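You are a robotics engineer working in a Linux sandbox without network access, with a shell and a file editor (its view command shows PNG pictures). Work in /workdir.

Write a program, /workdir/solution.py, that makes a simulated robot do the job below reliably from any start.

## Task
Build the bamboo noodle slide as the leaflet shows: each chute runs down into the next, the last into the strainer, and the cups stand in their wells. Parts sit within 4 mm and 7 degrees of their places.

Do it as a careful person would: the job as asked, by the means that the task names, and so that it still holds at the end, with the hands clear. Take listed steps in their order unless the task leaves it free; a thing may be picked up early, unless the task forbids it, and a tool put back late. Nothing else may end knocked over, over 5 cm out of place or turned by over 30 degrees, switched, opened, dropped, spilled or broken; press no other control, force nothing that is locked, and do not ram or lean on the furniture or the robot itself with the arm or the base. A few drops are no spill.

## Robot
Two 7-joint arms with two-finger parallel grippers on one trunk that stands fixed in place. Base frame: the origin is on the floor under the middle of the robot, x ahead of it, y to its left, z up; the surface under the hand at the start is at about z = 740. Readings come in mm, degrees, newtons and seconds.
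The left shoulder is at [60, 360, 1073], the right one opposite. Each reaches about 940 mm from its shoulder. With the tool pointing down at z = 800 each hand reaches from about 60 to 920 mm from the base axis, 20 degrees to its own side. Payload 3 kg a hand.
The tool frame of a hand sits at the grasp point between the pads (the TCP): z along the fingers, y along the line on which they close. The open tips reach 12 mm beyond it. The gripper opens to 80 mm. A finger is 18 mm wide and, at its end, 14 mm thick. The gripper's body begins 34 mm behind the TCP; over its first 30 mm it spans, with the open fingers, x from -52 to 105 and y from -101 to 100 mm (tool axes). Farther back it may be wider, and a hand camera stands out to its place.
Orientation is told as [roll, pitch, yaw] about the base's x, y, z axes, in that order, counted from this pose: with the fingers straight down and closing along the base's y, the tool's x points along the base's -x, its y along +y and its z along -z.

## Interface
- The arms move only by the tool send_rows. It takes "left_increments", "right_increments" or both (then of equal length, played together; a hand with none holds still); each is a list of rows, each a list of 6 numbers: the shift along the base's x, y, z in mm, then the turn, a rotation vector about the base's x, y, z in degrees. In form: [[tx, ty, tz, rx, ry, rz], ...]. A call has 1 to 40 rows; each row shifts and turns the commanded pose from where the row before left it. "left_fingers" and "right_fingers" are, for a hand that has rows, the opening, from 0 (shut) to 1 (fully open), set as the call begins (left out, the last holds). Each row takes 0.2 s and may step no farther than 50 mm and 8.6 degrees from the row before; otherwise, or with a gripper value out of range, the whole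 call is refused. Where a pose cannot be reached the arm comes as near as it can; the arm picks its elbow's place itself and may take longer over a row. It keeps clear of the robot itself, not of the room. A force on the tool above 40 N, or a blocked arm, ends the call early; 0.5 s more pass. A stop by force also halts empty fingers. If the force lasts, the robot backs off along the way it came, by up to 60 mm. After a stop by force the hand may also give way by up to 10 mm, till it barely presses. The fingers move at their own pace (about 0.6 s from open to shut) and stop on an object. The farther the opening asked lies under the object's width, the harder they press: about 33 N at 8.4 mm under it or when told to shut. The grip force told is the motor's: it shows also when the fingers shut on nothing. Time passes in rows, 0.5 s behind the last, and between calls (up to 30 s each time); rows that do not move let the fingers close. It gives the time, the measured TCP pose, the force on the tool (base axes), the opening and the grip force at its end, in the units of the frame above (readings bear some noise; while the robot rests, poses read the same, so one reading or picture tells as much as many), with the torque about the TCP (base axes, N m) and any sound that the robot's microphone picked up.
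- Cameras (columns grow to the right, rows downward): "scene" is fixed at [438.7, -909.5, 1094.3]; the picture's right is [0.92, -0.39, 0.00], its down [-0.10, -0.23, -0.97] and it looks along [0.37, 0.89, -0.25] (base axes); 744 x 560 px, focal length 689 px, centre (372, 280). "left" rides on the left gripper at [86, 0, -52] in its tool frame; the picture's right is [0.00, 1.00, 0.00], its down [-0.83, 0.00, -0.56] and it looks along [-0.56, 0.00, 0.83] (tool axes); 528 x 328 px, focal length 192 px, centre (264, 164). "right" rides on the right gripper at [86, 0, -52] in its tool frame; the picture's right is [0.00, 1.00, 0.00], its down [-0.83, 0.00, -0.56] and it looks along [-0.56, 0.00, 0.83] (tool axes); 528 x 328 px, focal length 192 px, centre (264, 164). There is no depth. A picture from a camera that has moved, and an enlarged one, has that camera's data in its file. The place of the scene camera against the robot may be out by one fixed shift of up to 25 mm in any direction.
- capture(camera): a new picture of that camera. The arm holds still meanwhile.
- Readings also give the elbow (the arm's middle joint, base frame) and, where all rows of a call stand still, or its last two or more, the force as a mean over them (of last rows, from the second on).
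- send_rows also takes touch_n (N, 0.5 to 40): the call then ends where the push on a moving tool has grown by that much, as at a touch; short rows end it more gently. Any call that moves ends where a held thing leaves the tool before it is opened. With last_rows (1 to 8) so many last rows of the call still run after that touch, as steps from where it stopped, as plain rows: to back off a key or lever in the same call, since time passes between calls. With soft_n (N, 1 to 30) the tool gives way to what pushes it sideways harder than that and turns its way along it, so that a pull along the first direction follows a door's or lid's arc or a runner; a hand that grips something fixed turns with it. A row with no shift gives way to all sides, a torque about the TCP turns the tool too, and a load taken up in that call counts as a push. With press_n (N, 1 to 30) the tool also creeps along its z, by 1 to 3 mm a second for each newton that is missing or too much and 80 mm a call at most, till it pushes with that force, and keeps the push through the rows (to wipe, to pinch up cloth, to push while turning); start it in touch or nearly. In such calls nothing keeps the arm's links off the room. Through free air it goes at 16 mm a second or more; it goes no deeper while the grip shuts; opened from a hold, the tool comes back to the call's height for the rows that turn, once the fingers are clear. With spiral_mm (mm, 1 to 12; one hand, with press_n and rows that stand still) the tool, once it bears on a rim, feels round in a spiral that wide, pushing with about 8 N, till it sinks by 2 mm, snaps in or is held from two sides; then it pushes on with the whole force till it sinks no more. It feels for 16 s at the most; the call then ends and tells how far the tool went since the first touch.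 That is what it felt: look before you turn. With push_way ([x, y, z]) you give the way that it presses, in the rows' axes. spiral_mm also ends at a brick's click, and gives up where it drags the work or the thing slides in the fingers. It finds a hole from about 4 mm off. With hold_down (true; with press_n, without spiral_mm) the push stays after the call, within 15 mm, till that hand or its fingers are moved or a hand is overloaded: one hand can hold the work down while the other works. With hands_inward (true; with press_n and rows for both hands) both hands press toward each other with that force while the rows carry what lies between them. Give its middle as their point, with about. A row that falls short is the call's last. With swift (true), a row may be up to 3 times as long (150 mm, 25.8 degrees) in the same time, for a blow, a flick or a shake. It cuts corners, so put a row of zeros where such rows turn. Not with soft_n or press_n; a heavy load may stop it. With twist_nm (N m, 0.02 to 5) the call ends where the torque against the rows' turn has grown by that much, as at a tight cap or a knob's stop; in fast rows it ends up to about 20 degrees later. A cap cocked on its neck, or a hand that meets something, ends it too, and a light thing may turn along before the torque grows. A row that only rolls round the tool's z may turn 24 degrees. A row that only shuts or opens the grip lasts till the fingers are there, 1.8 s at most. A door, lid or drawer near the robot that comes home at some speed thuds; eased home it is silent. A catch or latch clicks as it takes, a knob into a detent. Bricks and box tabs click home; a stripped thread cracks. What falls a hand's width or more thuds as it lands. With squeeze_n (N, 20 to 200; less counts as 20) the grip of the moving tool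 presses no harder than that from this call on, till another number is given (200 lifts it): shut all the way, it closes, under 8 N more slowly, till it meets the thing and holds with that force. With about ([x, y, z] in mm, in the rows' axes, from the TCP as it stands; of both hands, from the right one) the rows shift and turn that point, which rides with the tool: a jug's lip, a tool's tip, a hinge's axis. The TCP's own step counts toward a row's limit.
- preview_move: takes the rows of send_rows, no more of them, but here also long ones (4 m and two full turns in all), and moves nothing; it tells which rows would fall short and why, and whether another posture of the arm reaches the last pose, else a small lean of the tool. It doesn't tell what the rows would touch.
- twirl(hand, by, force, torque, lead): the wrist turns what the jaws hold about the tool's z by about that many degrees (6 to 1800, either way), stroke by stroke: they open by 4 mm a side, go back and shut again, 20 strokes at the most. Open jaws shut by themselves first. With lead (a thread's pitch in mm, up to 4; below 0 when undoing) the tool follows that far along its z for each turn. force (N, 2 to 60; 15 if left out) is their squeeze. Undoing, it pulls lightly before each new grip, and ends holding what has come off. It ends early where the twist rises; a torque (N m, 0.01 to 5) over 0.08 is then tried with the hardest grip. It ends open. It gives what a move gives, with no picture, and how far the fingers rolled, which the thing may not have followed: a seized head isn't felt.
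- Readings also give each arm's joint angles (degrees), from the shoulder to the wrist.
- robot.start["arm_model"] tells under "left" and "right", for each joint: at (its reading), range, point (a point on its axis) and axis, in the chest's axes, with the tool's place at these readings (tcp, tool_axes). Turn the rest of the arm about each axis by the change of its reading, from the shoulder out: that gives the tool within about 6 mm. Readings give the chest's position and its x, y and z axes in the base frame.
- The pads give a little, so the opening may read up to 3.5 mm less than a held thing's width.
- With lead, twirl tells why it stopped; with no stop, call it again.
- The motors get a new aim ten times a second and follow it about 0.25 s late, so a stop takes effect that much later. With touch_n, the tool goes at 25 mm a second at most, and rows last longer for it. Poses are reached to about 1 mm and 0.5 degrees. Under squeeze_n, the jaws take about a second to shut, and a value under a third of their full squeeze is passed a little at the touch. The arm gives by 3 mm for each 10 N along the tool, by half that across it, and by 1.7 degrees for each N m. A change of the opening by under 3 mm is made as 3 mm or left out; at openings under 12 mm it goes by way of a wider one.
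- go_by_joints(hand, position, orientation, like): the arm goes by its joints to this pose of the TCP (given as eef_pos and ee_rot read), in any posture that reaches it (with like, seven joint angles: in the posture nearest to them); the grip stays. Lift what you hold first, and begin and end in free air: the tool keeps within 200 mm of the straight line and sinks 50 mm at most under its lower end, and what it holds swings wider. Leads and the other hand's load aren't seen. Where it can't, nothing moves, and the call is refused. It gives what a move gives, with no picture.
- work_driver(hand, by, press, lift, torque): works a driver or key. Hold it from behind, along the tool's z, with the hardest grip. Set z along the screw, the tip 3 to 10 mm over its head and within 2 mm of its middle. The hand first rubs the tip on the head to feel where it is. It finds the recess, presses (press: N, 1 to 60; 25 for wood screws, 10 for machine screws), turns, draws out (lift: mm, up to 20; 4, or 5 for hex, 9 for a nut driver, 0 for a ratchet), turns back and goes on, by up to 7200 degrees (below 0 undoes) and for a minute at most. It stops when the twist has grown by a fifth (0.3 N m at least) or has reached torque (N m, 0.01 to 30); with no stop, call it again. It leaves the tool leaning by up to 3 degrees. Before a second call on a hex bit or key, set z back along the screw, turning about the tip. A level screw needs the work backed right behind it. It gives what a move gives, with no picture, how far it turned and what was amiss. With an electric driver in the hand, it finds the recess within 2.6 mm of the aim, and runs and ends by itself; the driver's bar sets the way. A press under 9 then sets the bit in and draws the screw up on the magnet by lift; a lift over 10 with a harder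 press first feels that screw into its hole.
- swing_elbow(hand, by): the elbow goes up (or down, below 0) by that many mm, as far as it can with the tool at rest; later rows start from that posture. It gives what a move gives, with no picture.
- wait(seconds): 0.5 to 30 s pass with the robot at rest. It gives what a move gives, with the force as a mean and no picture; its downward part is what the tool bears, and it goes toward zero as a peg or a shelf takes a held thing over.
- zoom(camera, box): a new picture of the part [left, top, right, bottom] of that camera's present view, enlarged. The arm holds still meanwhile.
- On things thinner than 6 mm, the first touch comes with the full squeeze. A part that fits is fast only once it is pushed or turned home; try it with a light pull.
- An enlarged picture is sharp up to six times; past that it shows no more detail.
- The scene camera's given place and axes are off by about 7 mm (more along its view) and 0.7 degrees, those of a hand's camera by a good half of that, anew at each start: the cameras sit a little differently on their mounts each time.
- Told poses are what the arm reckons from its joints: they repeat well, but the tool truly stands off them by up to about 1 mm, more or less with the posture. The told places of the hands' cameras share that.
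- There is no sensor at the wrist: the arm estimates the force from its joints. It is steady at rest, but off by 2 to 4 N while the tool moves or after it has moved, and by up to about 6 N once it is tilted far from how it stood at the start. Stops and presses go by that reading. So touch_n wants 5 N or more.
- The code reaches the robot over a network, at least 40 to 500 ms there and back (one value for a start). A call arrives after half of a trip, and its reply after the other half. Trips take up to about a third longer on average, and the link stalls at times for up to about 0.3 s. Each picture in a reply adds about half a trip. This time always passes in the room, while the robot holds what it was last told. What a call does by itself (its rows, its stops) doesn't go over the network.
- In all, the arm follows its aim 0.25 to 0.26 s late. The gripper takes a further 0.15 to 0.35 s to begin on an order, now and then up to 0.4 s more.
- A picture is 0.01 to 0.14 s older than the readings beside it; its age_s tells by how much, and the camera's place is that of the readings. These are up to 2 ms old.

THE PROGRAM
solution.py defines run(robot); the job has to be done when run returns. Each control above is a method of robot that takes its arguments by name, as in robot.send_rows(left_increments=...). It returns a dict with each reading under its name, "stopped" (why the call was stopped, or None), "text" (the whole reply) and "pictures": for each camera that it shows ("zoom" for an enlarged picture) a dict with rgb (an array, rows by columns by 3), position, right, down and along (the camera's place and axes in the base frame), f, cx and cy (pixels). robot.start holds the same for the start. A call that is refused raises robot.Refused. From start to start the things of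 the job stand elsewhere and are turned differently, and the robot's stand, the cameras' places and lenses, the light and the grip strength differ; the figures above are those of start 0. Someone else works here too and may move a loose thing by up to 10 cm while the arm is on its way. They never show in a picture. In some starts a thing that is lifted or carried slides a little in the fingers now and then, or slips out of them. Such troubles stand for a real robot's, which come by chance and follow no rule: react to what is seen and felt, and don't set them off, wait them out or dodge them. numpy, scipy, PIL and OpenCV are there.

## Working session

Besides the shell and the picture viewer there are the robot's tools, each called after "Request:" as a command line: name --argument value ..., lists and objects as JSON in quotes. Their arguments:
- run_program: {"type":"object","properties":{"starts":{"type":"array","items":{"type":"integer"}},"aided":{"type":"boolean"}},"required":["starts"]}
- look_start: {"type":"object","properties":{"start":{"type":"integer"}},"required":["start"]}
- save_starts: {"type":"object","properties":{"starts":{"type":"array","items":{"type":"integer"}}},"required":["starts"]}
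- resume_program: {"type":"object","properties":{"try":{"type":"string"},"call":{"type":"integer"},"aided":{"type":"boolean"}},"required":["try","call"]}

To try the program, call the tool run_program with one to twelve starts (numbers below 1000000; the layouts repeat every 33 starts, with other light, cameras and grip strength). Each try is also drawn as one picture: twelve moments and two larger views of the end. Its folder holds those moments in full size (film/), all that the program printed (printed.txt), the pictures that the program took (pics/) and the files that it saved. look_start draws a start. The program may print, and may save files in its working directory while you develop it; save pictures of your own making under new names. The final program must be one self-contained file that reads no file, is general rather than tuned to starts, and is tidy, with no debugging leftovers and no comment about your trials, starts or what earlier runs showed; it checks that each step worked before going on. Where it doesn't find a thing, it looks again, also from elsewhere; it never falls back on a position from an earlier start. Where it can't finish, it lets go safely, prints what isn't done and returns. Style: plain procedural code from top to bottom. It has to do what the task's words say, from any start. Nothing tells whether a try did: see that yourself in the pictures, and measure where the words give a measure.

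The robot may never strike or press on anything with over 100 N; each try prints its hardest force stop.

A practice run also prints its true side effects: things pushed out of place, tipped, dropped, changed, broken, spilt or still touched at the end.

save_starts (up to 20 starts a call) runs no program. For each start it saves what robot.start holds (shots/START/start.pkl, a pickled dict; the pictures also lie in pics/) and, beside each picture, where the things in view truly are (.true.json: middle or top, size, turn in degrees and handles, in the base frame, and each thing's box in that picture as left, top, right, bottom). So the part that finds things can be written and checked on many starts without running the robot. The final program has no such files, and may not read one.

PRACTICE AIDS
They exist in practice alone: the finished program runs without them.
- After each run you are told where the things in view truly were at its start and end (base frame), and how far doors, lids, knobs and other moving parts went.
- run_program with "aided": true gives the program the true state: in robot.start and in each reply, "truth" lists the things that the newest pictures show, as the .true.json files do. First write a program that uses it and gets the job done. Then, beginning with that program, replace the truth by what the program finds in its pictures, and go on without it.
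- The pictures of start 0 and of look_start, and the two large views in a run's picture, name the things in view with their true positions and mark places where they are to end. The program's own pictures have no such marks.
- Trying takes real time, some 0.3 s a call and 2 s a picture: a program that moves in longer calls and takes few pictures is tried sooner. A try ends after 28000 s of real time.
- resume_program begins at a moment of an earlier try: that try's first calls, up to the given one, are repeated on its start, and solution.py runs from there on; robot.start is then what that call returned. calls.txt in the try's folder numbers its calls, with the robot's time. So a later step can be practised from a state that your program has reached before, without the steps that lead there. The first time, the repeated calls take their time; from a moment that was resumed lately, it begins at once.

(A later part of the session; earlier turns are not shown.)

Request:
run_program --starts '[1,2,4,5,6,7,8,9,10,11,12,13]' --aided true

```text
start 1: the program did not end by itself; ended at 50 s after 36 calls; force stops 0; side effects: none; picture: runs/010_start1/film.png
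truly, at the start (base frame, mm): noodle slide board middle [794.0, -16.0, 759.0], turned -91.0 degrees; shortest bamboo post middle [720.0, 252.0, 769.0], turned -85.0 degrees; short bamboo post middle [760.0, 313.0, 790.0], turned -129.0 degrees; medium bamboo post middle [828.0, 227.0, 812.0], turned -85.0 degrees; tall bamboo post middle [851.0, 369.0, 833.0], turned -64.0 degrees; tallest bamboo post middle [865.0, 292.0, 855.0], turned -78.0 degrees; bamboo chute middle [605.0, -284.0, 765.0], turned -92.0 degrees; bamboo chute middle [692.0, -307.0, 765.0], turned 92.0 degrees; bamboo chute middle [766.0, -353.0, 765.0], turned -90.0 degrees; bamboo chute middle [860.0, -329.0, 765.0], turned 85.0 degrees; bamboo water spout middle [615.0, -143.0, 773.0], turned -101.0 degrees; wooden tub middle [625.0, 250.0, 762.0], turned -88.0 degrees; red strainer middle [704.0, 451.0, 765.0], turned -118.0 degrees; dipping cup middle [635.0, 131.0, 764.0], turned -108.0 degrees; dipping cup middle [584.0, 43.0, 764.0], turned -74.0 degrees; dipping cup middle [602.0, -44.0, 764.0], turned -78.0 degrees
truly, at the end (base frame, mm): noodle slide board middle [794.0, -16.0, 759.0], turned -91.0 degrees; shortest bamboo post middle [720.0, 252.0, 769.0], turned -85.0 degrees; short bamboo post middle [760.0, 313.0, 790.0], turned -129.0 degrees; medium bamboo post middle [828.0, 227.0, 812.0], turned -85.0 degrees; tall bamboo post middle [851.0, 369.0, 833.0], turned -64.0 degrees; tallest bamboo post middle [865.0, 292.0, 855.0], turned -78.0 degrees; bamboo chute middle [605.0, -284.0, 765.0], turned -92.0 degrees; bamboo chute middle [692.0, -307.0, 765.0], turned 92.0 degrees; bamboo chute middle [766.0, -353.0, 765.0], turned -90.0 degrees; bamboo chute middle [860.0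, -329.0, 765.0], turned 85.0 degrees; bamboo water spout middle [615.0, -143.0, 773.0], turned -101.0 degrees; wooden tub middle [625.0, 250.0, 762.0], turned -88.0 degrees; red strainer middle [704.0, 451.0, 765.0], turned -118.0 degrees; dipping cup middle [635.0, 131.0, 764.0], turned -108.0 degrees; dipping cup middle [584.0, 43.0, 764.0], turned -74.0 degrees; dipping cup middle [602.0, -44.0, 764.0], turned -78.0 degrees

start 2: the program ran to its end; ended at 548 s after 340 calls; force stops 0; side effects: none; picture: runs/010_start2/film.png
truly, at the start (base frame, mm): noodle slide board middle [781.0, -2.0, 759.0], turned -91.0 degrees; shortest bamboo post middle [747.0, 231.0, 769.0], turned -104.0 degrees; short bamboo post middle [753.0, 295.0, 790.0], turned -93.0 degrees; medium bamboo post middle [846.0, 242.0, 812.0], turned -76.0 degrees; tall bamboo post middle [723.0, 383.0, 833.0], turned -53.0 degrees; tallest bamboo post middle [901.0, 242.0, 855.0], turned -82.0 degrees; bamboo chute middle [586.0, -356.0, 765.0], turned -83.0 degrees; bamboo chute middle [672.0, -304.0, 765.0], turned 85.0 degrees; bamboo chute middle [740.0, -311.0, 765.0], turned -91.0 degrees; bamboo chute middle [944.0, -206.0, 765.0], turned 91.0 degrees; bamboo water spout middle [592.0, -135.0, 773.0], turned -97.0 degrees; wooden tub middle [635.0, 266.0, 762.0], turned -95.0 degrees; red strainer middle [608.0, 417.0, 765.0], turned -89.0 degrees; dipping cup middle [587.0, 158.0, 764.0], turned -109.0 degrees; dipping cup middle [609.0, 39.0, 764.0], turned -94.0 degrees; dipping cup middle [592.0, -37.0, 764.0], turned -81.0 degrees
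truly, at the end (base frame, mm): noodle slide board middle [781.0, -2.0, 759.0], turned -91.0 degrees; shortest bamboo post middle [723.0, -100.0, 791.0], turned -1.0 degrees; short bamboo post middle [794.0, -147.0, 812.0], turned -91.0 degrees; medium bamboo post middle [843.0, -71.0, 834.0], turned -91.0 degrees; tall bamboo post middle [845.0, 49.0, 855.0], turned -1.0 degrees; tallest bamboo post middle [847.0, 149.0, 877.0], turned -91.0 degrees; bamboo chute middle [844.0, -70.0, 915.0], turned -91.0 degrees; bamboo chute middle [723.0, -102.0, 829.0], turned 89.0 degrees; bamboo chute middle [795.0, -147.0, 872.0], turned 180.0 degrees; bamboo chute middle [944.0, -206.0, 765.0], turned 91.0 degrees; bamboo water spout middle [847.0, 135.0, 1009.0], turned -90.0 degrees; wooden tub middle [738.0, -6.0, 776.0], turned -97.0 degrees; red strainer middle [739.0, -5.0, 791.0], turned -90.0 degrees; dipping cup middle [723.0, 82.0, 778.0], turned -110.0 degrees; dipping cup middle [782.0, 115.0, 778.0], turned -95.0 degrees; dipping cup middle [722.0, 152.0, 778.0], turned -97.0 degrees
Not done: chute 4

start 4: the program ran to its end; ended at 619 s after 405 calls; force stops 0; side effects: none; picture: runs/010_start4/film.png
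truly, at the start (base frame, mm): noodle slide board middle [751.0, -23.0, 759.0], turned -88.0 degrees; shortest bamboo post middle [727.0, 285.0, 769.0], turned -101.0 degrees; short bamboo post middle [843.0, 315.0, 790.0], turned -83.0 degrees; medium bamboo post middle [835.0, 224.0, 812.0], turned -75.0 degrees; tall bamboo post middle [784.0, 379.0, 833.0], turned -120.0 degrees; tallest bamboo post middle [959.0, 220.0, 855.0], turned -69.0 degrees; bamboo chute middle [605.0, -338.0, 765.0], turned -85.0 degrees; bamboo chute middle [689.0, -339.0, 765.0], turned 90.0 degrees; bamboo chute middle [772.0, -330.0, 765.0], turned -91.0 degrees; bamboo chute middle [838.0, -320.0, 765.0], turned 94.0 degrees; bamboo water spout middle [597.0, -139.0, 773.0], turned -95.0 degrees; wooden tub middle [622.0, 260.0, 762.0], turned -90.0 degrees; red strainer middle [670.0, 389.0, 765.0], turned -95.0 degrees; dipping cup middle [580.0, 161.0, 764.0], turned -102.0 degrees; dipping cup middle [583.0, 36.0, 764.0], turned -76.0 degrees; dipping cup middle [589.0, -44.0, 764.0], turned -84.0 degrees
truly, at the end (base frame, mm): noodle slide board middle [751.0, -23.0, 759.0], turned -88.0 degrees; shortest bamboo post middle [698.0, -124.0, 791.0], turned -178.0 degrees; short bamboo post middle [772.0, -166.0, 812.0], turned -88.0 degrees; medium bamboo post middle [817.0, -87.0, 834.0], turned -88.0 degrees; tall bamboo post middle [812.0, 33.0, 855.0], turned -86.0 degrees; tallest bamboo post middle [808.0, 133.0, 877.0], turned 2.0 degrees; bamboo chute middle [773.0, -165.0, 872.0], turned -178.0 degrees; bamboo chute middle [699.0, -125.0, 829.0], turned 92.0 degrees; bamboo chute middle [817.0, -85.0, 915.0], turned -88.0 degrees; bamboo chute middle [812.0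, 34.0, 958.0], turned -87.0 degrees; bamboo water spout middle [809.0, 119.0, 1009.0], turned -88.0 degrees; wooden tub middle [708.0, -28.0, 776.0], turned -87.0 degrees; red strainer middle [707.0, -29.0, 791.0], turned -93.0 degrees; dipping cup middle [744.0, 95.0, 778.0], turned -100.0 degrees; dipping cup middle [688.0, 58.0, 778.0], turned -74.0 degrees; dipping cup middle [684.0, 127.0, 778.0], turned -97.0 degrees
The noodle slide is built.

start 5: the program did not end by itself; ended at 56 s after 36 calls; force stops 0; side effects: none; picture: runs/010_start5/film.png
truly, at the start (base frame, mm): noodle slide board middle [798.0, -5.0, 759.0], turned -94.0 degrees; shortest bamboo post middle [731.0, 225.0, 769.0], turned -97.0 degrees; short bamboo post middle [784.0, 315.0, 790.0], turned -121.0 degrees; medium bamboo post middle [788.0, 246.0, 812.0], turned -93.0 degrees; tall bamboo post middle [844.0, 414.0, 833.0], turned -119.0 degrees; tallest bamboo post middle [878.0, 249.0, 855.0], turned -100.0 degrees; bamboo chute middle [594.0, -322.0, 765.0], turned -74.0 degrees; bamboo chute middle [686.0, -308.0, 765.0], turned 91.0 degrees; bamboo chute middle [760.0, -308.0, 765.0], turned -93.0 degrees; bamboo chute middle [828.0, -289.0, 765.0], turned 85.0 degrees; bamboo water spout middle [632.0, -132.0, 773.0], turned -90.0 degrees; wooden tub middle [633.0, 261.0, 762.0], turned -91.0 degrees; red strainer middle [692.0, 393.0, 765.0], turned -86.0 degrees; dipping cup middle [620.0, 152.0, 764.0], turned -97.0 degrees; dipping cup middle [604.0, 56.0, 764.0], turned -94.0 degrees; dipping cup middle [632.0, -35.0, 764.0], turned -87.0 degrees
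truly, at the end (base frame, mm): noodle slide board middle [798.0, -5.0, 759.0], turned -94.0 degrees; shortest bamboo post middle [731.0, 225.0, 769.0], turned -97.0 degrees; short bamboo post middle [784.0, 315.0, 790.0], turned -121.0 degrees; medium bamboo post middle [788.0, 246.0, 812.0], turned -93.0 degrees; tall bamboo post middle [844.0, 414.0, 833.0], turned -119.0 degrees; tallest bamboo post middle [878.0, 249.0, 855.0], turned -100.0 degrees; bamboo chute middle [594.0, -322.0, 765.0], turned -74.0 degrees; bamboo chute middle [686.0, -308.0, 765.0], turned 91.0 degrees; bamboo chute middle [760.0, -308.0, 765.0], turned -93.0 degrees; bamboo chute middle [828.0, -289.0, 765.0], turned 85.0 degrees; bamboo water spout middle [632.0, -132.0, 773.0], turned -90.0 degrees; wooden tub middle [633.0, 261.0, 762.0], turned -91.0 degrees; red strainer middle [692.0, 393.0, 765.0], turned -86.0 degrees; dipping cup middle [620.0, 152.0, 764.0], turned -97.0 degrees; dipping cup middle [604.0, 56.0, 764.0], turned -94.0 degrees; dipping cup middle [632.0, -35.0, 764.0], turned -87.0 degrees

start 6: the program ran to its end; ended at 610 s after 378 calls; force stops 0; side effects: none; picture: runs/010_start6/film.png
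truly, at the start (base frame, mm): noodle slide board middle [784.0, -21.0, 759.0], turned -87.0 degrees; shortest bamboo post middle [730.0, 274.0, 769.0], turned -77.0 degrees; short bamboo post middle [740.0, 330.0, 790.0], turned -87.0 degrees; medium bamboo post middle [804.0, 219.0, 812.0], turned -104.0 degrees; tall bamboo post middle [857.0, 403.0, 833.0], turned -58.0 degrees; tallest bamboo post middle [847.0, 291.0, 855.0], turned -109.0 degrees; bamboo chute middle [601.0, -355.0, 765.0], turned -82.0 degrees; bamboo chute middle [677.0, -324.0, 765.0], turned 94.0 degrees; bamboo chute middle [752.0, -342.0, 765.0], turned -85.0 degrees; bamboo chute middle [863.0, -307.0, 765.0], turned 83.0 degrees; bamboo water spout middle [601.0, -152.0, 773.0], turned -87.0 degrees; wooden tub middle [621.0, 271.0, 762.0], turned -86.0 degrees; red strainer middle [661.0, 446.0, 765.0], turned -89.0 degrees; dipping cup middle [603.0, 166.0, 764.0], turned -86.0 degrees; dipping cup middle [597.0, 48.0, 764.0], turned -82.0 degrees; dipping cup middle [615.0, -53.0, 764.0], turned -81.0 degrees
truly, at the end (base frame, mm): noodle slide board middle [784.0, -21.0, 759.0], turned -87.0 degrees; shortest bamboo post middle [734.0, -123.0, 791.0], turned -87.0 degrees; short bamboo post middle [808.0, -164.0, 812.0], turned -87.0 degrees; medium bamboo post middle [851.0, -84.0, 834.0], turned -177.0 degrees; tall bamboo post middle [845.0, 35.0, 855.0], turned -87.0 degrees; tallest bamboo post middle [840.0, 135.0, 877.0], turned -89.0 degrees; bamboo chute middle [734.0, -124.0, 829.0], turned 93.0 degrees; bamboo chute middle [809.0, -164.0, 872.0], turned -177.0 degrees; bamboo chute middle [851.0, -83.0, 915.0], turned -87.0 degrees; bamboo chute middle [845.0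, 36.0, 958.0], turned -87.0 degrees; bamboo water spout middle [840.0, 121.0, 1009.0], turned -87.0 degrees; wooden tub middle [743.0, -28.0, 776.0], turned -79.0 degrees; red strainer middle [743.0, -28.0, 791.0], turned -84.0 degrees; dipping cup middle [778.0, 97.0, 778.0], turned -83.0 degrees; dipping cup middle [720.0, 59.0, 778.0], turned -80.0 degrees; dipping cup middle [716.0, 128.0, 778.0], turned -33.0 degrees
The noodle slide is built.

start 7: the program ran to its end; ended at 603 s after 347 calls; force stops 0; side effects: none; picture: runs/010_start7/film.png
truly, at the start (base frame, mm): noodle slide board middle [778.0, -7.0, 759.0], turned -88.0 degrees; shortest bamboo post middle [765.0, 232.0, 769.0], turned -117.0 degrees; short bamboo post middle [724.0, 318.0, 790.0], turned -126.0 degrees; medium bamboo post middle [851.0, 264.0, 812.0], turned -77.0 degrees; tall bamboo post middle [803.0, 386.0, 833.0], turned -61.0 degrees; tallest bamboo post middle [921.0, 258.0, 855.0], turned -100.0 degrees; bamboo chute middle [610.0, -295.0, 765.0], turned -94.0 degrees; bamboo chute middle [684.0, -327.0, 765.0], turned 91.0 degrees; bamboo chute middle [750.0, -315.0, 765.0], turned -90.0 degrees; bamboo chute middle [858.0, -323.0, 765.0], turned 74.0 degrees; bamboo water spout middle [617.0, -146.0, 773.0], turned -108.0 degrees; wooden tub middle [610.0, 261.0, 762.0], turned -100.0 degrees; red strainer middle [656.0, 443.0, 765.0], turned -106.0 degrees; dipping cup middle [607.0, 131.0, 764.0], turned -101.0 degrees; dipping cup middle [597.0, 39.0, 764.0], turned -114.0 degrees; dipping cup middle [586.0, -50.0, 764.0], turned -92.0 degrees
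truly, at the end (base frame, mm): noodle slide board middle [778.0, -7.0, 759.0], turned -88.0 degrees; shortest bamboo post middle [726.0, -108.0, 791.0], turned -178.0 degrees; short bamboo post middle [800.0, -150.0, 812.0], turned -88.0 degrees; medium bamboo post middle [845.0, -71.0, 834.0], turned -178.0 degrees; tall bamboo post middle [840.0, 49.0, 855.0], turned -87.0 degrees; tallest bamboo post middle [835.0, 149.0, 877.0], turned -86.0 degrees; bamboo chute middle [801.0, -150.0, 872.0], turned -178.0 degrees; bamboo chute middle [845.0, -70.0, 915.0], turned -87.0 degrees; bamboo chute middle [839.0, 50.0, 958.0], turned -88.0 degrees; bamboo chute middle [726.0, -110.0, 829.0], turned 92.0 degrees; bamboo water spout middle [836.0, 134.0, 1009.0], turned -89.0 degrees; wooden tub middle [736.0, -12.0, 776.0], turned -98.0 degrees; red strainer middle [736.0, -13.0, 791.0], turned -103.0 degrees; dipping cup middle [774.0, 111.0, 778.0], turned -98.0 degrees; dipping cup middle [714.0, 74.0, 778.0], turned -112.0 degrees; dipping cup middle [712.0, 142.0, 778.0], turned -103.0 degrees
The noodle slide is built.

start 8: the program crashed; ended at 3 s after 3 calls; force stops 0; side effects: none; picture: runs/010_start8/film.png
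truly, at the start (base frame, mm): noodle slide board middle [808.0, -4.0, 759.0], turned -95.0 degrees; shortest bamboo post middle [740.0, 233.0, 769.0], turned -95.0 degrees; short bamboo post middle [750.0, 291.0, 790.0], turned -105.0 degrees; medium bamboo post middle [832.0, 248.0, 812.0], turned -115.0 degrees; tall bamboo post middle [794.0, 366.0, 833.0], turned -81.0 degrees; tallest bamboo post middle [897.0, 275.0, 855.0], turned -94.0 degrees; bamboo chute middle [584.0, -297.0, 765.0], turned -90.0 degrees; bamboo chute middle [662.0, -344.0, 765.0], turned 90.0 degrees; bamboo chute middle [759.0, -343.0, 765.0], turned -90.0 degrees; bamboo chute middle [840.0, -318.0, 765.0], turned 96.0 degrees; bamboo water spout middle [594.0, -140.0, 773.0], turned -82.0 degrees; wooden tub middle [623.0, 232.0, 762.0], turned -88.0 degrees; red strainer middle [693.0, 408.0, 765.0], turned -102.0 degrees; dipping cup middle [616.0, 126.0, 764.0], turned -91.0 degrees; dipping cup middle [602.0, 38.0, 764.0], turned -93.0 degrees; dipping cup middle [624.0, -40.0, 764.0], turned -94.0 degrees
truly, at the end (base frame, mm): noodle slide board middle [808.0, -4.0, 759.0], turned -95.0 degrees; shortest bamboo post middle [740.0, 233.0, 769.0], turned -95.0 degrees; short bamboo post middle [750.0, 291.0, 790.0], turned -105.0 degrees; medium bamboo post middle [832.0, 248.0, 812.0], turned -115.0 degrees; tall bamboo post middle [794.0, 366.0, 833.0], turned -81.0 degrees; tallest bamboo post middle [897.0, 275.0, 855.0], turned -94.0 degrees; bamboo chute middle [584.0, -297.0, 765.0], turned -90.0 degrees; bamboo chute middle [662.0, -344.0, 765.0], turned 90.0 degrees; bamboo chute middle [759.0, -343.0, 765.0], turned -90.0 degrees; bamboo chute middle [840.0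, -318.0, 765.0], turned 96.0 degrees; bamboo water spout middle [594.0, -140.0, 773.0], turned -82.0 degrees; wooden tub middle [623.0, 232.0, 762.0], turned -88.0 degrees; red strainer middle [693.0, 408.0, 765.0], turned -102.0 degrees; dipping cup middle [616.0, 126.0, 764.0], turned -91.0 degrees; dipping cup middle [602.0, 38.0, 764.0], turned -93.0 degrees; dipping cup middle [624.0, -40.0, 764.0], turned -94.0 degrees
Traceback (most recent call last):
  File "solution.py", line 1419, in run
    try: _run(_Robot(robot))
         ~~~~^^^^^^^^^^^^^^^
  File "solution.py", line 1334, in run
    if survey() or survey():
       ~~~~~~^^
  File "solution.py", line 1364, in w
    try: r = fn(*a, **k)
             ~~^^^^^^^^^
  File "solution.py", line 1097, in survey
    park("right")
    ~~~~^^^^^^^^^
  File "solution.py", line 978, in park
    set_fingers(hand, max(opening_now(hand), 60) if room(hand, tool_now(hand), 60, surroundings()) > 5 else opening_now(hand))
    ~~~~~~~~~~~^^^^^^^^^^^^^^^^^^^^^^^^^^^^^^^^^^^^^^^^^^^^^^^^^^^^^^^^^^^^^^^^^^^^^^^^^^^^^^^^^^^^^^^^^^^^^^^^^^^^^^^^^^^^^^^
  File "solution.py", line 1364, in w
    try: r = fn(*a, **k)
             ~~^^^^^^^^^
  File "solution.py", line 955, in set_fingers
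    send(hand, [world["aims"][hand]], **{hand + "_fingers": opening / 80})
    ~~~~^^^^^^^^^^^^^^^^^^^^^^^^^^^^^^^^^^^^^^^^^^^^^^^^^^^^^^^^^^^^^^^^^^
  File "solution.py", line 919, in send
    world["reading"] = world["robot"].send_rows(**{hand + "_increments": rows}, **options)
                       ~~~~~~~~~~~~~~~~~~~~~~~~^^^^^^^^^^^^^^^^^^^^^^^^^^^^^^^^^^^^^^^^^^^
  File "solution.py", line 1375, in f
    r = getattr(s.r, name)(**k); s.calls += 1
Refused: 1.00125 is not a number from 0 to 1

start 9: the program ran to its end; ended at 548 s after 342 calls; force stops 0; side effects: none; picture: runs/010_start9/film.png
truly, at the start (base frame, mm): noodle slide board middle [756.0, -10.0, 759.0], turned -86.0 degrees; shortest bamboo post middle [709.0, 241.0, 769.0], turned -114.0 degrees; short bamboo post middle [757.0, 305.0, 790.0], turned -67.0 degrees; medium bamboo post middle [879.0, 236.0, 812.0], turned -71.0 degrees; tall bamboo post middle [824.0, 335.0, 833.0], turned -102.0 degrees; tallest bamboo post middle [892.0, 338.0, 855.0], turned -62.0 degrees; bamboo chute middle [586.0, -287.0, 765.0], turned -97.0 degrees; bamboo chute middle [676.0, -310.0, 765.0], turned 94.0 degrees; bamboo chute middle [765.0, -298.0, 765.0], turned -96.0 degrees; bamboo chute middle [837.0, -333.0, 765.0], turned 86.0 degrees; bamboo water spout middle [587.0, -133.0, 773.0], turned -93.0 degrees; wooden tub middle [607.0, 255.0, 762.0], turned -91.0 degrees; red strainer middle [614.0, 416.0, 765.0], turned -109.0 degrees; dipping cup middle [584.0, 133.0, 764.0], turned -106.0 degrees; dipping cup middle [597.0, 50.0, 764.0], turned -98.0 degrees; dipping cup middle [600.0, -37.0, 764.0], turned -90.0 degrees
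truly, at the end (base frame, mm): noodle slide board middle [756.0, -10.0, 759.0], turned -86.0 degrees; shortest bamboo post middle [706.0, -113.0, 791.0], turned -177.0 degrees; short bamboo post middle [781.0, -153.0, 812.0], turned -176.0 degrees; medium bamboo post middle [824.0, -74.0, 834.0], turned -176.0 degrees; tall bamboo post middle [817.0, 46.0, 855.0], turned -85.0 degrees; tallest bamboo post middle [810.0, 146.0, 877.0], turned -87.0 degrees; bamboo chute middle [783.0, -153.0, 872.0], turned -176.0 degrees; bamboo chute middle [707.0, -114.0, 829.0], turned 93.0 degrees; bamboo chute middle [824.0, -72.0, 915.0], turned -87.0 degrees; bamboo chute middle [817.0, 48.0, 958.0], turned -86.0 degrees; bamboo water spout middle [811.0, 132.0, 1009.0], turned -86.0 degrees; wooden tub middle [715.0, -17.0, 776.0], turned -86.0 degrees; red strainer middle [715.0, -17.0, 791.0], turned -106.0 degrees; dipping cup middle [692.0, 69.0, 778.0], turned -102.0 degrees; dipping cup middle [687.0, 137.0, 778.0], turned -110.0 degrees; dipping cup middle [749.0, 107.0, 778.0], turned -87.0 degrees
The noodle slide is built.

start 10: the program crashed; ended at 3 s after 3 calls; force stops 0; side effects: none; picture: runs/010_start10/film.png
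truly, at the start (base frame, mm): noodle slide board middle [774.0, -10.0, 759.0], turned -89.0 degrees; shortest bamboo post middle [759.0, 245.0, 769.0], turned -127.0 degrees; short bamboo post middle [821.0, 227.0, 790.0], turned -64.0 degrees; medium bamboo post middle [914.0, 175.0, 812.0], turned -115.0 degrees; tall bamboo post middle [806.0, 375.0, 833.0], turned -121.0 degrees; tallest bamboo post middle [884.0, 284.0, 855.0], turned -97.0 degrees; bamboo chute middle [615.0, -343.0, 765.0], turned -89.0 degrees; bamboo chute middle [688.0, -294.0, 765.0], turned 86.0 degrees; bamboo chute middle [772.0, -304.0, 765.0], turned -93.0 degrees; bamboo chute middle [860.0, -293.0, 765.0], turned 76.0 degrees; bamboo water spout middle [602.0, -162.0, 773.0], turned -93.0 degrees; wooden tub middle [633.0, 263.0, 762.0], turned -93.0 degrees; red strainer middle [678.0, 424.0, 765.0], turned -86.0 degrees; dipping cup middle [616.0, 165.0, 764.0], turned -85.0 degrees; dipping cup middle [599.0, 39.0, 764.0], turned -70.0 degrees; dipping cup middle [619.0, -56.0, 764.0], turned -80.0 degrees
truly, at the end (base frame, mm): noodle slide board middle [774.0, -10.0, 759.0], turned -89.0 degrees; shortest bamboo post middle [759.0, 245.0, 769.0], turned -127.0 degrees; short bamboo post middle [821.0, 227.0, 790.0], turned -64.0 degrees; medium bamboo post middle [914.0, 175.0, 812.0], turned -115.0 degrees; tall bamboo post middle [806.0, 375.0, 833.0], turned -121.0 degrees; tallest bamboo post middle [884.0, 284.0, 855.0], turned -97.0 degrees; bamboo chute middle [615.0, -343.0, 765.0], turned -89.0 degrees; bamboo chute middle [688.0, -294.0, 765.0], turned 86.0 degrees; bamboo chute middle [772.0, -304.0, 765.0], turned -93.0 degrees; bamboo chute middle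 [860.0, -293.0, 765.0], turned 76.0 degrees; bamboo water spout middle [602.0, -162.0, 773.0], turned -93.0 degrees; wooden tub middle [633.0, 263.0, 762.0], turned -93.0 degrees; red strainer middle [678.0, 424.0, 765.0], turned -86.0 degrees; dipping cup middle [616.0, 165.0, 764.0], turned -85.0 degrees; dipping cup middle [599.0, 39.0, 764.0], turned -70.0 degrees; dipping cup middle [619.0, -56.0, 764.0], turned -80.0 degrees
Traceback (most recent call last):
  File "solution.py", line 1419, in run
    try: _run(_Robot(robot))
         ~~~~^^^^^^^^^^^^^^^
  File "solution.py", line 1334, in run
    if survey() or survey():
       ~~~~~~^^
  File "solution.py", line 1364, in w
    try: r = fn(*a, **k)
             ~~^^^^^^^^^
  File "solution.py", line 1097, in survey
    park("right")
    ~~~~^^^^^^^^^
  File "solution.py", line 978, in park
    set_fingers(hand, max(opening_now(hand), 60) if room(hand, tool_now(hand), 60, surroundings()) > 5 else opening_now(hand))
    ~~~~~~~~~~~^^^^^^^^^^^^^^^^^^^^^^^^^^^^^^^^^^^^^^^^^^^^^^^^^^^^^^^^^^^^^^^^^^^^^^^^^^^^^^^^^^^^^^^^^^^^^^^^^^^^^^^^^^^^^^^
  File "solution.py", line 1364, in w
    try: r = fn(*a, **k)
             ~~^^^^^^^^^
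  File "solution.py", line 955, in set_fingers
    send(hand, [world["aims"][hand]], **{hand + "_fingers": opening / 80})
    ~~~~^^^^^^^^^^^^^^^^^^^^^^^^^^^^^^^^^^^^^^^^^^^^^^^^^^^^^^^^^^^^^^^^^^
  File "solution.py", line 919, in send
    world["reading"] = world["robot"].send_rows(**{hand + "_increments": rows}, **options)
                       ~~~~~~~~~~~~~~~~~~~~~~~~^^^^^^^^^^^^^^^^^^^^^^^^^^^^^^^^^^^^^^^^^^^
  File "solution.py", line 1375, in f
    r = getattr(s.r, name)(**k); s.calls += 1
Refused: 1.00125 is not a number from 0 to 1

start 11: the program crashed; ended at 3 s after 3 calls; force stops 0; side effects: none; picture: runs/010_start11/film.png
truly, at the start (base frame, mm): noodle slide board middle [781.0, -11.0, 759.0], turned -87.0 degrees; shortest bamboo post middle [731.0, 236.0, 769.0], turned -93.0 degrees; short bamboo post middle [872.0, 247.0, 790.0], turned -100.0 degrees; medium bamboo post middle [782.0, 251.0, 812.0], turned -94.0 degrees; tall bamboo post middle [709.0, 289.0, 833.0], turned -80.0 degrees; tallest bamboo post middle [933.0, 291.0, 855.0], turned -80.0 degrees; bamboo chute middle [605.0, -311.0, 765.0], turned -82.0 degrees; bamboo chute middle [692.0, -308.0, 765.0], turned 93.0 degrees; bamboo chute middle [768.0, -328.0, 765.0], turned -90.0 degrees; bamboo chute middle [851.0, -332.0, 765.0], turned 105.0 degrees; bamboo water spout middle [605.0, -170.0, 773.0], turned -94.0 degrees; wooden tub middle [602.0, 258.0, 762.0], turned -92.0 degrees; red strainer middle [680.0, 414.0, 765.0], turned -127.0 degrees; dipping cup middle [612.0, 159.0, 764.0], turned -94.0 degrees; dipping cup middle [582.0, 31.0, 764.0], turned -88.0 degrees; dipping cup middle [605.0, -41.0, 764.0], turned -93.0 degrees
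truly, at the end (base frame, mm): noodle slide board middle [781.0, -11.0, 759.0], turned -87.0 degrees; shortest bamboo post middle [731.0, 236.0, 769.0], turned -93.0 degrees; short bamboo post middle [872.0, 247.0, 790.0], turned -100.0 degrees; medium bamboo post middle [782.0, 251.0, 812.0], turned -94.0 degrees; tall bamboo post middle [709.0, 289.0, 833.0], turned -80.0 degrees; tallest bamboo post middle [933.0, 291.0, 855.0], turned -80.0 degrees; bamboo chute middle [605.0, -311.0, 765.0], turned -82.0 degrees; bamboo chute middle [692.0, -308.0, 765.0], turned 93.0 degrees; bamboo chute middle [768.0, -328.0, 765.0], turned -90.0 degrees; bamboo chute middle [851.0, -332.0, 765.0], turned 105.0 degrees; bamboo water spout middle [605.0, -170.0, 773.0], turned -94.0 degrees; wooden tub middle [602.0, 258.0, 762.0], turned -92.0 degrees; red strainer middle [680.0, 414.0, 765.0], turned -127.0 degrees; dipping cup middle [612.0, 159.0, 764.0], turned -94.0 degrees; dipping cup middle [582.0, 31.0, 764.0], turned -88.0 degrees; dipping cup middle [605.0, -41.0, 764.0], turned -93.0 degrees
Traceback (most recent call last):
  File "solution.py", line 1419, in run
    try: _run(_Robot(robot))
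         ~~~~^^^^^^^^^^^^^^^
  File "solution.py", line 1334, in run
    if survey() or survey():
       ~~~~~~^^
  File "solution.py", line 1364, in w
    try: r = fn(*a, **k)
             ~~^^^^^^^^^
  File "solution.py", line 1097, in survey
    park("right")
    ~~~~^^^^^^^^^
  File "solution.py", line 978, in park
    set_fingers(hand, max(opening_now(hand), 60) if room(hand, tool_now(hand), 60, surroundings()) > 5 else opening_now(hand))
    ~~~~~~~~~~~^^^^^^^^^^^^^^^^^^^^^^^^^^^^^^^^^^^^^^^^^^^^^^^^^^^^^^^^^^^^^^^^^^^^^^^^^^^^^^^^^^^^^^^^^^^^^^^^^^^^^^^^^^^^^^^
  File "solution.py", line 1364, in w
    try: r = fn(*a, **k)
             ~~^^^^^^^^^
  File "solution.py", line 955, in set_fingers
    send(hand, [world["aims"][hand]], **{hand + "_fingers": opening / 80})
    ~~~~^^^^^^^^^^^^^^^^^^^^^^^^^^^^^^^^^^^^^^^^^^^^^^^^^^^^^^^^^^^^^^^^^^
  File "solution.py", line 919, in send
    world["reading"] = world["robot"].send_rows(**{hand + "_increments": rows}, **options)
                       ~~~~~~~~~~~~~~~~~~~~~~~~^^^^^^^^^^^^^^^^^^^^^^^^^^^^^^^^^^^^^^^^^^^
  File "solution.py", line 1375, in f
    r = getattr(s.r, name)(**k); s.calls += 1
Refused: 1.00125 is not a number from 0 to 1

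start 12: the program ran to its end; ended at 786 s after 389 calls; force stops 0; side effects: none; picture: runs/010_start12/film.png
truly, at the start (base frame, mm): noodle slide board middle [769.0, -11.0, 759.0], turned -91.0 degrees; shortest bamboo post middle [810.0, 229.0, 769.0], turned -77.0 degrees; short bamboo post middle [730.0, 346.0, 790.0], turned -87.0 degrees; medium bamboo post middle [892.0, 222.0, 812.0], turned -76.0 degrees; tall bamboo post middle [756.0, 403.0, 833.0], turned -90.0 degrees; tallest bamboo post middle [837.0, 293.0, 855.0], turned -93.0 degrees; bamboo chute middle [601.0, -340.0, 765.0], turned -99.0 degrees; bamboo chute middle [682.0, -344.0, 765.0], turned 91.0 degrees; bamboo chute middle [760.0, -332.0, 765.0], turned -90.0 degrees; bamboo chute middle [825.0, -338.0, 765.0], turned 91.0 degrees; bamboo water spout middle [587.0, -120.0, 773.0], turned -94.0 degrees; wooden tub middle [636.0, 251.0, 762.0], turned -88.0 degrees; red strainer middle [627.0, 394.0, 765.0], turned -96.0 degrees; dipping cup middle [604.0, 147.0, 764.0], turned -85.0 degrees; dipping cup middle [615.0, 70.0, 764.0], turned -86.0 degrees; dipping cup middle [604.0, -27.0, 764.0], turned -106.0 degrees
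truly, at the end (base frame, mm): noodle slide board middle [769.0, -11.0, 759.0], turned -91.0 degrees; shortest bamboo post middle [711.0, -108.0, 791.0], turned -91.0 degrees; short bamboo post middle [782.0, -155.0, 812.0], turned -91.0 degrees; medium bamboo post middle [832.0, -79.0, 834.0], turned 179.0 degrees; tall bamboo post middle [834.0, 41.0, 855.0], turned -91.0 degrees; tallest bamboo post middle [836.0, 141.0, 877.0], turned -91.0 degrees; bamboo chute middle [784.0, -154.0, 872.0], turned 179.0 degrees; bamboo chute middle [711.0, -110.0, 829.0], turned 88.0 degrees; bamboo chute middle [832.0, -77.0, 915.0], turned -92.0 degrees; bamboo chute middle [835.0, 42.0, 958.0], turned -91.0 degrees; bamboo water spout middle [836.0, 127.0, 1009.0], turned -92.0 degrees; wooden tub middle [728.0, -14.0, 776.0], turned -88.0 degrees; red strainer middle [727.0, -13.0, 791.0], turned -98.0 degrees; dipping cup middle [712.0, 74.0, 778.0], turned -87.0 degrees; dipping cup middle [772.0, 107.0, 778.0], turned -87.0 degrees; dipping cup middle [712.0, 143.0, 778.0], turned -107.0 degrees
The noodle slide is built.

start 13: the program crashed; ended at 3 s after 3 calls; force stops 0; side effects: none; picture: runs/010_start13/film.png
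truly, at the start (base frame, mm): noodle slide board middle [759.0, -17.0, 759.0], turned -85.0 degrees; shortest bamboo post middle [743.0, 219.0, 769.0], turned -91.0 degrees; short bamboo post middle [768.0, 314.0, 790.0], turned -105.0 degrees; medium bamboo post middle [816.0, 238.0, 812.0], turned -77.0 degrees; tall bamboo post middle [786.0, 370.0, 833.0], turned -89.0 degrees; tallest bamboo post middle [871.0, 225.0, 855.0], turned -94.0 degrees; bamboo chute middle [588.0, -291.0, 765.0], turned -94.0 degrees; bamboo chute middle [671.0, -346.0, 765.0], turned 89.0 degrees; bamboo chute middle [769.0, -343.0, 765.0], turned -93.0 degrees; bamboo chute middle [869.0, -327.0, 765.0], turned 85.0 degrees; bamboo water spout middle [596.0, -149.0, 773.0], turned -98.0 degrees; wooden tub middle [616.0, 264.0, 762.0], turned -82.0 degrees; red strainer middle [658.0, 437.0, 765.0], turned -110.0 degrees; dipping cup middle [587.0, 129.0, 764.0], turned -106.0 degrees; dipping cup middle [585.0, 50.0, 764.0], turned -94.0 degrees; dipping cup middle [586.0, -43.0, 764.0], turned -85.0 degrees
truly, at the end (base frame, mm): noodle slide board middle [759.0, -17.0, 759.0], turned -85.0 degrees; shortest bamboo post middle [743.0, 219.0, 769.0], turned -91.0 degrees; short bamboo post middle [768.0, 314.0, 790.0], turned -105.0 degrees; medium bamboo post middle [816.0, 238.0, 812.0], turned -77.0 degrees; tall bamboo post middle [786.0, 370.0, 833.0], turned -89.0 degrees; tallest bamboo post middle [871.0, 225.0, 855.0], turned -94.0 degrees; bamboo chute middle [588.0, -291.0, 765.0], turned -94.0 degrees; bamboo chute middle [671.0, -346.0, 765.0], turned 89.0 degrees; bamboo chute middle [769.0, -343.0, 765.0], turned -93.0 degrees; bamboo chute middle [869.0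, -327.0, 765.0], turned 85.0 degrees; bamboo water spout middle [596.0, -149.0, 773.0], turned -98.0 degrees; wooden tub middle [616.0, 264.0, 762.0], turned -82.0 degrees; red strainer middle [658.0, 437.0, 765.0], turned -110.0 degrees; dipping cup middle [587.0, 129.0, 764.0], turned -106.0 degrees; dipping cup middle [585.0, 50.0, 764.0], turned -94.0 degrees; dipping cup middle [586.0, -43.0, 764.0], turned -85.0 degrees
Traceback (most recent call last):
  File "solution.py", line 1419, in run
    try: _run(_Robot(robot))
         ~~~~^^^^^^^^^^^^^^^
  File "solution.py", line 1334, in run
    if survey() or survey():
       ~~~~~~^^
  File "solution.py", line 1364, in w
    try: r = fn(*a, **k)
             ~~^^^^^^^^^
  File "solution.py", line 1097, in survey
    park("right")
    ~~~~^^^^^^^^^
  File "solution.py", line 978, in park
    set_fingers(hand, max(opening_now(hand), 60) if room(hand, tool_now(hand), 60, surroundings()) > 5 else opening_now(hand))
    ~~~~~~~~~~~^^^^^^^^^^^^^^^^^^^^^^^^^^^^^^^^^^^^^^^^^^^^^^^^^^^^^^^^^^^^^^^^^^^^^^^^^^^^^^^^^^^^^^^^^^^^^^^^^^^^^^^^^^^^^^^
  File "solution.py", line 1364, in w
    try: r = fn(*a, **k)
             ~~^^^^^^^^^
  File "solution.py", line 955, in set_fingers
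    send(hand, [world["aims"][hand]], **{hand + "_fingers": opening / 80})
    ~~~~^^^^^^^^^^^^^^^^^^^^^^^^^^^^^^^^^^^^^^^^^^^^^^^^^^^^^^^^^^^^^^^^^^
  File "solution.py", line 919, in send
    world["reading"] = world["robot"].send_rows(**{hand + "_increments": rows}, **options)
                       ~~~~~~~~~~~~~~~~~~~~~~~~^^^^^^^^^^^^^^^^^^^^^^^^^^^^^^^^^^^^^^^^^^^
  File "solution.py", line 1375, in f
    r = getattr(s.r, name)(**k); s.calls += 1
Refused: 1.00125 is not a number from 0 to 1
```

```bash
cd /workdir && python3 brief.py 010 1 2 4 5 6 7 9 12; for s in 1 5; do tail -5 runs/010_start$s/out.txt | cut -c1-300; cat runs/010_start$s/printed.txt | tail; ls runs/010_start$s; done; free -m; nproc
```

```text
== runs/010_start1
== runs/010_start2
 548 END real 788 cpu 52 moves 16
== runs/010_start4
  323   <left post 4 w33 lean23 hd0 final=True cost0 at (782,378,740|y-32 l0) goal (811,33,762|y2 l0)> post 4
 329 check_map lost [('<post 5 (958.5,220.1,740.3|y19.8 l0.1)>', (0.44, 71))] 
 329 take FAILED 
 329 search left 
  344   <left post 4 w33 lean23 hd0 final=True cost0 at (783,379,740|y-34 l0) goal (810,33,762|y2 l0)> post 4
 355 #221 STOP row 4 (left hand): the held thing left the tool [786.6, 354.1, 975.0] F [-1.1, -1.0, -1.3] o 0.0 
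 357 travel False left [811.1 33.5 945. 0. -24. 2.5] err [-24.5 320.6 30. -0. 0. -33. ] [1.3, 28.2, -2.4, 99.9, 24.5, 33.4, -49.4] 
 357 put FAILED 
 357 search left 
  412   <left post 5 w33 lean43 hd315 final=True cost2 at (957,220,739|y27 l0) goal (807,133,762|y92 l0)> post 5
 416 take FAILED 
 619 END real 970 cpu 58 moves 20
== runs/010_start5
== runs/010_start6
  199   <left post 1 w33 lean33 hd210 final=False cost2 at (730,274,740|y6 l0) goal (630,0,740|y3 l0)> post 1
 209 take FAILED 
  398   <right chute w43 lean12 hd0 final=True cost3 at (601,-356,740|y-82 l0) goal (734,-123,804|y93 l0)> chute 1
 405 take FAILED 
 405 search right 
 610 END real 947 cpu 65 moves 19
== runs/010_start7
  324   <left post 3 w33 lean43 hd30 final=True cost3 at (849,264,740|y12 l0) goal (844,-71,761|y-87 l0)> post 3
 355 check_map lost [('<chute (858.4,-321.7,739.9|y74.1 l0.0)>', (0.42, 55))] 
 355 search left 
  433   <right chute w43 lean16 hd0 final=True cost1 at (858,-318,739|y74 l0) goal (724,-108,804|y92 l0)> chute 1
 444 take FAILED 
 603 END real 873 cpu 53 moves 17
== runs/010_start9
  260   <left post 3 w33 lean43 hd30 final=True cost2 at (879,235,740|y17 l0) goal (824,-73,762|y-86 l0)> post 3
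 296 check_map lost [('<chute (764.1,-299.5,740.4|y-96.6 l0.0)>', (0.39, 71))] 
 296 search left 
 548 END real 858 cpu 51 moves 16
== runs/010_start12
 63 search left 
  135   <left tub w4 lean5 hd22 final=True cost0 at (636,251,740|y0 l0) goal (726,-13,754|y-1 l0)> tub
 142 check_map lost [('<strainer (627.7,394.9,740.0|y-0.1 l0.0)>', (0.25, 87))] 
 142 take FAILED 
 142 search left 
  313   <left post 1 w33 lean12 hd0 final=True cost4 at (809,229,740|y18 l0) goal (710,-107,762|y-1 l0)> post 1
 327 take FAILED 
  524   <left post 5 w33 lean23 hd195 final=True cost0 at (837,293,740|y-3 l0) goal (836,141,761|y-1 l0)> post 5
 568 NOTE go_by_joints [-30.5, 14.6, 10.6, 100.1, 23.4, 71.5, -108.7] 
 786 END real 1045 cpu 71 moves 19
   33   look005 #25 right [ 601.  -109.7 1029.3   -0.1    0.2  -24.9] [192, 394] o 80.0 q [111.   1.  58.  49.]
   36   look006 #28 right [ 641.5 -330.5 1039.7   -0.    -0.1    0.3] [192, 629] o 80.0 q [114.   2.  59.   1.]
   39   look007 #31 right [ 701.9 -330.6 1029.3    0.2    0.2   79.9] [192, 564] o 80.0 q [100.   3.  62. -79.]
   44   travel True right [ 750. -220. 1020.    0.   30.  180.] err [ 2.4 -0.1 -1.2  0.   0.   0.1] [5.7, 19.7, 5.7, 110.5, -19.9, 21.4, -152.9]
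   44   look008 #34 right [ 752.4 -220.1 1018.8    0.    30.   180.1] [192, 474] o 80.0 q [ 110.  -20.   21. -153.]
calls.txt
film
film.png
look001.pkl
look002.pkl
look003.pkl
look004.pkl
look005.pkl
look006.pkl
look007.pkl
look008.pkl
out.txt
pics
printed.txt
solution.py
   25   look004 #20 left [ 749.4  200.7 1070.2   -0.    29.9 -180. ] [192, 540, 267] o 80.0 q [ 107.  -24.   29. -149.]
   37   look005 #25 right [ 600.5 -110.  1029.7    0.1   -0.3  -25. ] [192, 393] o 80.0 q [112.   0.  58.  50.]
   40   look006 #28 right [ 640.9 -330.8 1039.5    0.1   -0.    -0.1] [192, 629] o 80.0 q [114.   2.  59.   2.]
   44   look007 #31 right [ 701.4 -330.7 1029.3    0.1   -0.3   80.1] [192, 568] o 80.0 q [100.   2.  62. -79.]
   49   look008 #34 right [ 751.8 -220.2 1018.7    0.    29.9  179.9] [192, 472] o 80.0 q [ 110.  -22.   22. -151.]
calls.txt
film
film.png
look001.pkl
look002.pkl
look003.pkl
look004.pkl
look005.pkl
look006.pkl
look007.pkl
look008.pkl
out.txt
pics
printed.txt
solution.py
               total        used        free      shared  buff/cache   available
Mem:            3984         365        3571          13         269        3619
Swap:              0           0           0
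2
```

```bash
cd /workdir && awk '$1>=323 && $1<=430' runs/010_start4/out.txt | cut -c1-260; dmesg 2>/dev/null | tail -3
```

```text
  323    look039 #203 left [797.9 -69.9 912.2   0.3 -34.1 -42.8] [192, 311] o 44.4 q [ 70.  17.  23. -26.]
  323    check_seat post 3 True [ 0.  -0.3  0.3 -0.4 -0.3  0.2] (0.79, 168)
  323  install post 4
  323   carry_out <left post 4 w33 lean23 hd0 final=True cost0.5 at (782.9,378.8,740.2|y-32.1 l0.1) goal (811.2,33.2,762.1|y2.4 l0.0)> post 4
  329     look040 #207 left [767.6 387.5 940.3   0.  -24.1 -32.2] [192, 306] o 44.4 q [104.  28.  30. -58.]
  329     fit_standing -> (0.79,174) <post 4 (783.5,379.1,740.2|y-34.8 l0.1)> [2] 
  329     check_map lost [('<post 5 (958.5,220.1,740.3|y19.8 l0.1)>', (0.44, 71))]
  329    take FAILED
  329   search left
  338    look041 #210 left [ 751.9  198.2 1070.1    0.1   30.2 -179.7] [192] o 79.6 q [ 107.  -21.   29. -151.]
  344    travel True left [ 720.  290. 1080.   -4.  -14.  -75.] err [ 1.9 -2.4 -0.4  0.2  0.2  0.2] [-0.7, 20.4, 3.8, 90.4, 13.9, 69.4, -76.9]
  344    look042 #212 left [ 721.9  287.6 1079.6   -4.1  -13.8  -74.8] [192] o 79.6 q [ 90.  14.  69. -77.]
  344     fit_standing -> (0.80,144) <post 5 (957.5,220.6,739.8|y27.9 l0.1)> [2] 0 
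  344    identified <board (749.4,-22.5,740.2|y-87.5 l0.1)> <post 4 (783.5,379.1,740.2|y-34.8 l0.1)> <post 5 (957.5,220.6,739.8|y27.9 l0.1)> <chute (604.5,-339.2,740.4|y-84.9 l0.0)> <chute (771.5,-331.5,740.1|y-91.0 l0.0)> <chute (688.2,-337.9,740.1|y90.2 l0.0
  344   carry_out <left post 4 w33 lean23 hd0 final=True cost0.5 at (783.5,379.1,740.2|y-34.8 l0.1) goal (810.8,33.2,762.2|y2.5 l0.1)> post 4
  349     look043 #216 left [770.4 387.6 940.1   0.  -23.9 -34.7] [192, 305] o 44.4 q [103.  27.  32. -60.]
  349     fit_standing -> (0.79,174) <post 4 (783.7,379.0,740.3|y-33.0 l0.1)> [2] 
  350        #218 no touch None [784.3, 379.2, 899.4] F [-0.3, -2.0, -0.6] o 44.4
  353     felt True off at point [0.5 0.3 0.1] track [ 1.7 -1.2  0.1 -0.  -0.   0.1]
  354     closed 33.6 21.3 [-0.1, -2.1, -0.2]
  355        #221 STOP stopped in row 4 (left hand): the held thing left the tool; the commanded pose is now the measured one [786.6, 354.1, 975.0] F [-1.1, -1.0, -1.3] o 0.0
  357     travel False left [811.1  33.5 945.    0.  -24.    2.5] err [-24.5 320.6  30.   -0.    0.  -33. ] [1.3, 28.2, -2.4, 99.9, 24.5, 33.4, -49.4]
  357    put FAILED
  357   search left
  365    look044 #224 left [ 749.8  200.5 1070.6    0.2   30.1 -180. ] [192] o 80.0 q [ 108.  -21.   28. -151.]
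  370    look045 #226 left [ 720.1  290.2 1080.5   -3.8  -14.   -75.2] [192] o 80.0 q [ 91.  14.  69. -77.]
  370     fit_standing -> (0.83,120) <post 4 (783.7,379.2,740.2|y-21.3 l0.0)> [2] 0 
  370    identified <board (749.5,-22.7,740.2|y-87.6 l0.1)> <post 4 (783.7,379.2,740.2|y-21.3 l0.0)> <post 5 (957.5,220.6,739.8|y27.9 l0.1)> <chute (604.5,-339.2,740.4|y-84.9 l0.0)> <chute (771.5,-331.5,740.1|y-91.0 l0.0)> <chute (688.2,-337.9,740.1|y90.2 l0.0
  370   carry_out <left post 4 w33 lean23 hd0 final=True cost0.5 at (783.7,379.2,740.2|y-21.3 l0.0) goal (810.9,32.9,762.1|y2.4 l0.1)> post 4
  375     look046 #230 left [767.  385.7 941.3  -0.2 -24.2 -21.4] [192, 308] o 45.0 q [106.  28.  26. -46.]
  375     fit_standing -> (0.79,174) <post 4 (784.1,379.6,740.2|y-25.0 l0.0)> [2] 
  377        #232 no touch None [784.1, 378.5, 899.5] F [-0.2, -1.2, -1.3] o 45.0
  379     felt True off at point [-0.1 -1.1  0.3] track [ 0.1 -0.5  1.  -0.3 -0.1 -0.1]
  380     closed 33.6 20.9 [-0.3, -1.1, -1.3]
  386      look047 #238 left [811.4  32.  946.4  -0.1 -24.5   2.3] [192, 576, 564] o 33.6 q [73.  8. 38. 26.]
  386      look048 #239 right [ 661.5 -509.6 1073.5    0.2  -24.8   80. ] [1146] o 60.4 q [ 100.   17.   70. -104.]
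  386     held True slip(tool) [-0.2  0.6  0.8 -0.2  0.3 -0.2] pose (812.6,32.8,786.7|y2.5 l0.2) board (749.8,-21.9,740.4|y-87.6 l0.1) sup (0.76, 172)
  388        #241 STOP stopped in row 9 (left hand): the force on the tool changed by as much as was asked; the commanded pose now lies on the row's line, as far along as th [810.3, 33.0, 934.9] F [-0.1, -1.5, -1.1] o 33.6
  390     felt False off at point [ 0.2  0.4 15.9] track [ 0.4  0.7  0.   0.1 -0.3  0.1]
  391      look049 #245 left [810.7  33.6 945.3  -0.1 -24.5   2.3] [192, 576, 564] o 33.6 q [73.  7. 38. 26.]
  391      look050 #246 right [ 661.4 -509.8 1073.5    0.2  -24.8   80. ] [1148] o 60.4 q [ 100.   17.   70. -104.]
  391     held True slip(tool) [-0.8  0.8  0.9 -0.3  0.5 -0.3] pose (811.7,34.6,785.8|y2.6 l0.0) board (749.8,-21.8,740.3|y-87.6 l0.1) sup (0.83, 150)
  393        #248 STOP stopped in row 9 (left hand): the force on the tool changed by as much as was asked; the commanded pose now lies on the row's line, as far along as th [810.3, 32.5, 934.4] F [-1.8, -1.0, -1.8] o 33.6
  395     felt False off at point [ 0.1 -0.1 15.6] track [ 0.4  0.5  0.   0.1 -0.1 -0.4]
  396      look051 #252 left [811.2  33.6 946.1  -0.  -24.5   2.1] [192, 577, 564] o 33.6 q [73.  7. 38. 26.]
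  396      look052 #253 right [ 661.4 -509.7 1073.5    0.2  -24.8   80. ] [1148] o 60.4 q [ 100.   17.   70. -104.]
  396     held True slip(tool) [-0.4  0.6  0.7 -0.4  0.3 -0.5] pose (812.3,34.6,786.7|y2.7 l0.2) board (749.8,-21.8,740.2|y-87.6 l0.1) sup (0.77, 150)
  398        #255 STOP stopped in row 9 (left hand): the force on the tool changed by as much as was asked; the commanded pose now lies on the row's line, as far along as th [808.3, 33.1, 931.1] F [-1.0, -0.4, -5.4] o 33.6
  401     felt False off at point [ 1.3 -0.2 12.6] track [ 0.1  0.3  0.  -0.  -0.6 -0.6]
  403      look053 #259 left [808.3  33.1 944.8  -0.1 -24.2   1.6] [192, 576, 564] o 33.6 q [74.  7. 38. 26.]
  403      look054 #260 right [ 661.4 -509.7 1073.5    0.2  -24.8   80. ] [1148] o 60.4 q [ 100.   17.   70. -104.]
  403     held True slip(tool) [-0.8  0.7  1.  -0.2  1.  -0.7] pose (807.3,33.3,785.2|y2.3 l0.8) board (749.9,-21.9,740.2|y-87.6 l0.2) sup (0.75, 142)
  406        #262 STOP stopped in row 12 (left hand): the force on the tool changed by as much as was asked; the commanded pose now lies on the row's line, as far along as t [812.6, 32.7, 922.0] F [-1.1, -1.2, -3.3] o 33.6
  409     felt False off at point [ 0.1 -0.   3.4] track [ 0.5  0.6  0.   0.1 -0.1 -0.2]
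  412    look055 #266 left [793.6  31.8 964.    0.2 -24.9   1.4] [192, 308] o 44.6 q [79.  5. 37. 27.]
  412    check_seat post 4 True [-0.2  0.1  0.6  0.1 -0.5  0.7] (0.78, 174)
  412  install post 5
  412   carry_out <left post 5 w33 lean43 hd315 final=True cost2.6 at (957.5,220.6,739.8|y27.9 l0.1) goal (807.2,133.2,762.1|y92.4 l0.2)> post 5
  416     look056 #270 left [927.9 230.8 975.3   0.1 -44.  -17.2] [192, 259] o 44.6 q [ 69.  15.  16. -23.]
  416     fit_standing -> (0.53,100) <post 5 (959.4,220.0,740.0|y22.9 l0.1)> [2] 
  416    take FAILED
  416   carry_out <left post 5 w33 lean43 hd315 final=True cost2.7 at (959.4,220.0,740.0|y22.9 l0.1) goal (807.2,133.2,762.1|y92.4 l0.2)> post 5
  419     look057 #274 left [930.9 232.5 975.2   0.2 -44.  -22.2] [192, 258] o 44.6 q [ 67.  16.  18. -30.]
  419     fit_standing -> (0.58,98) <post 5 (960.3,219.5,740.4|y22.0 l0.1)> [2] 
  420        #276 no touch None [960.4, 219.4, 942.2] F [-2.1, -0.7, -0.7] o 44.6
  423     felt True off at point [ 0.3 -0.5 -0.2] track [ 0.1  0.2  1.   0.3 -0.  -0.1]
  424     closed 33.6 20.9 [-2.2, -0.8, -0.7]
  430      look058 #281 left [808.4 133.7 988.9   0.6 -43.9  46.8] [192, 564] o 33.6 q [79.  4. 47. 73.]
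  430      look059 #282 right [ 661.5 -509.7 1073.5    0.2  -24.8   80. ] [1152] o 60.4 q [ 100.   17.   70. -104.]
  430     held True slip(tool) [ 0.8  0.7 -0.6  0.5  0.4  0. ] pose (805.4,132.8,786.8|y91.7 l0.6) board (749.7,-23.0,740.2|y-87.9 l0.2) sup (0.88, 43)
```

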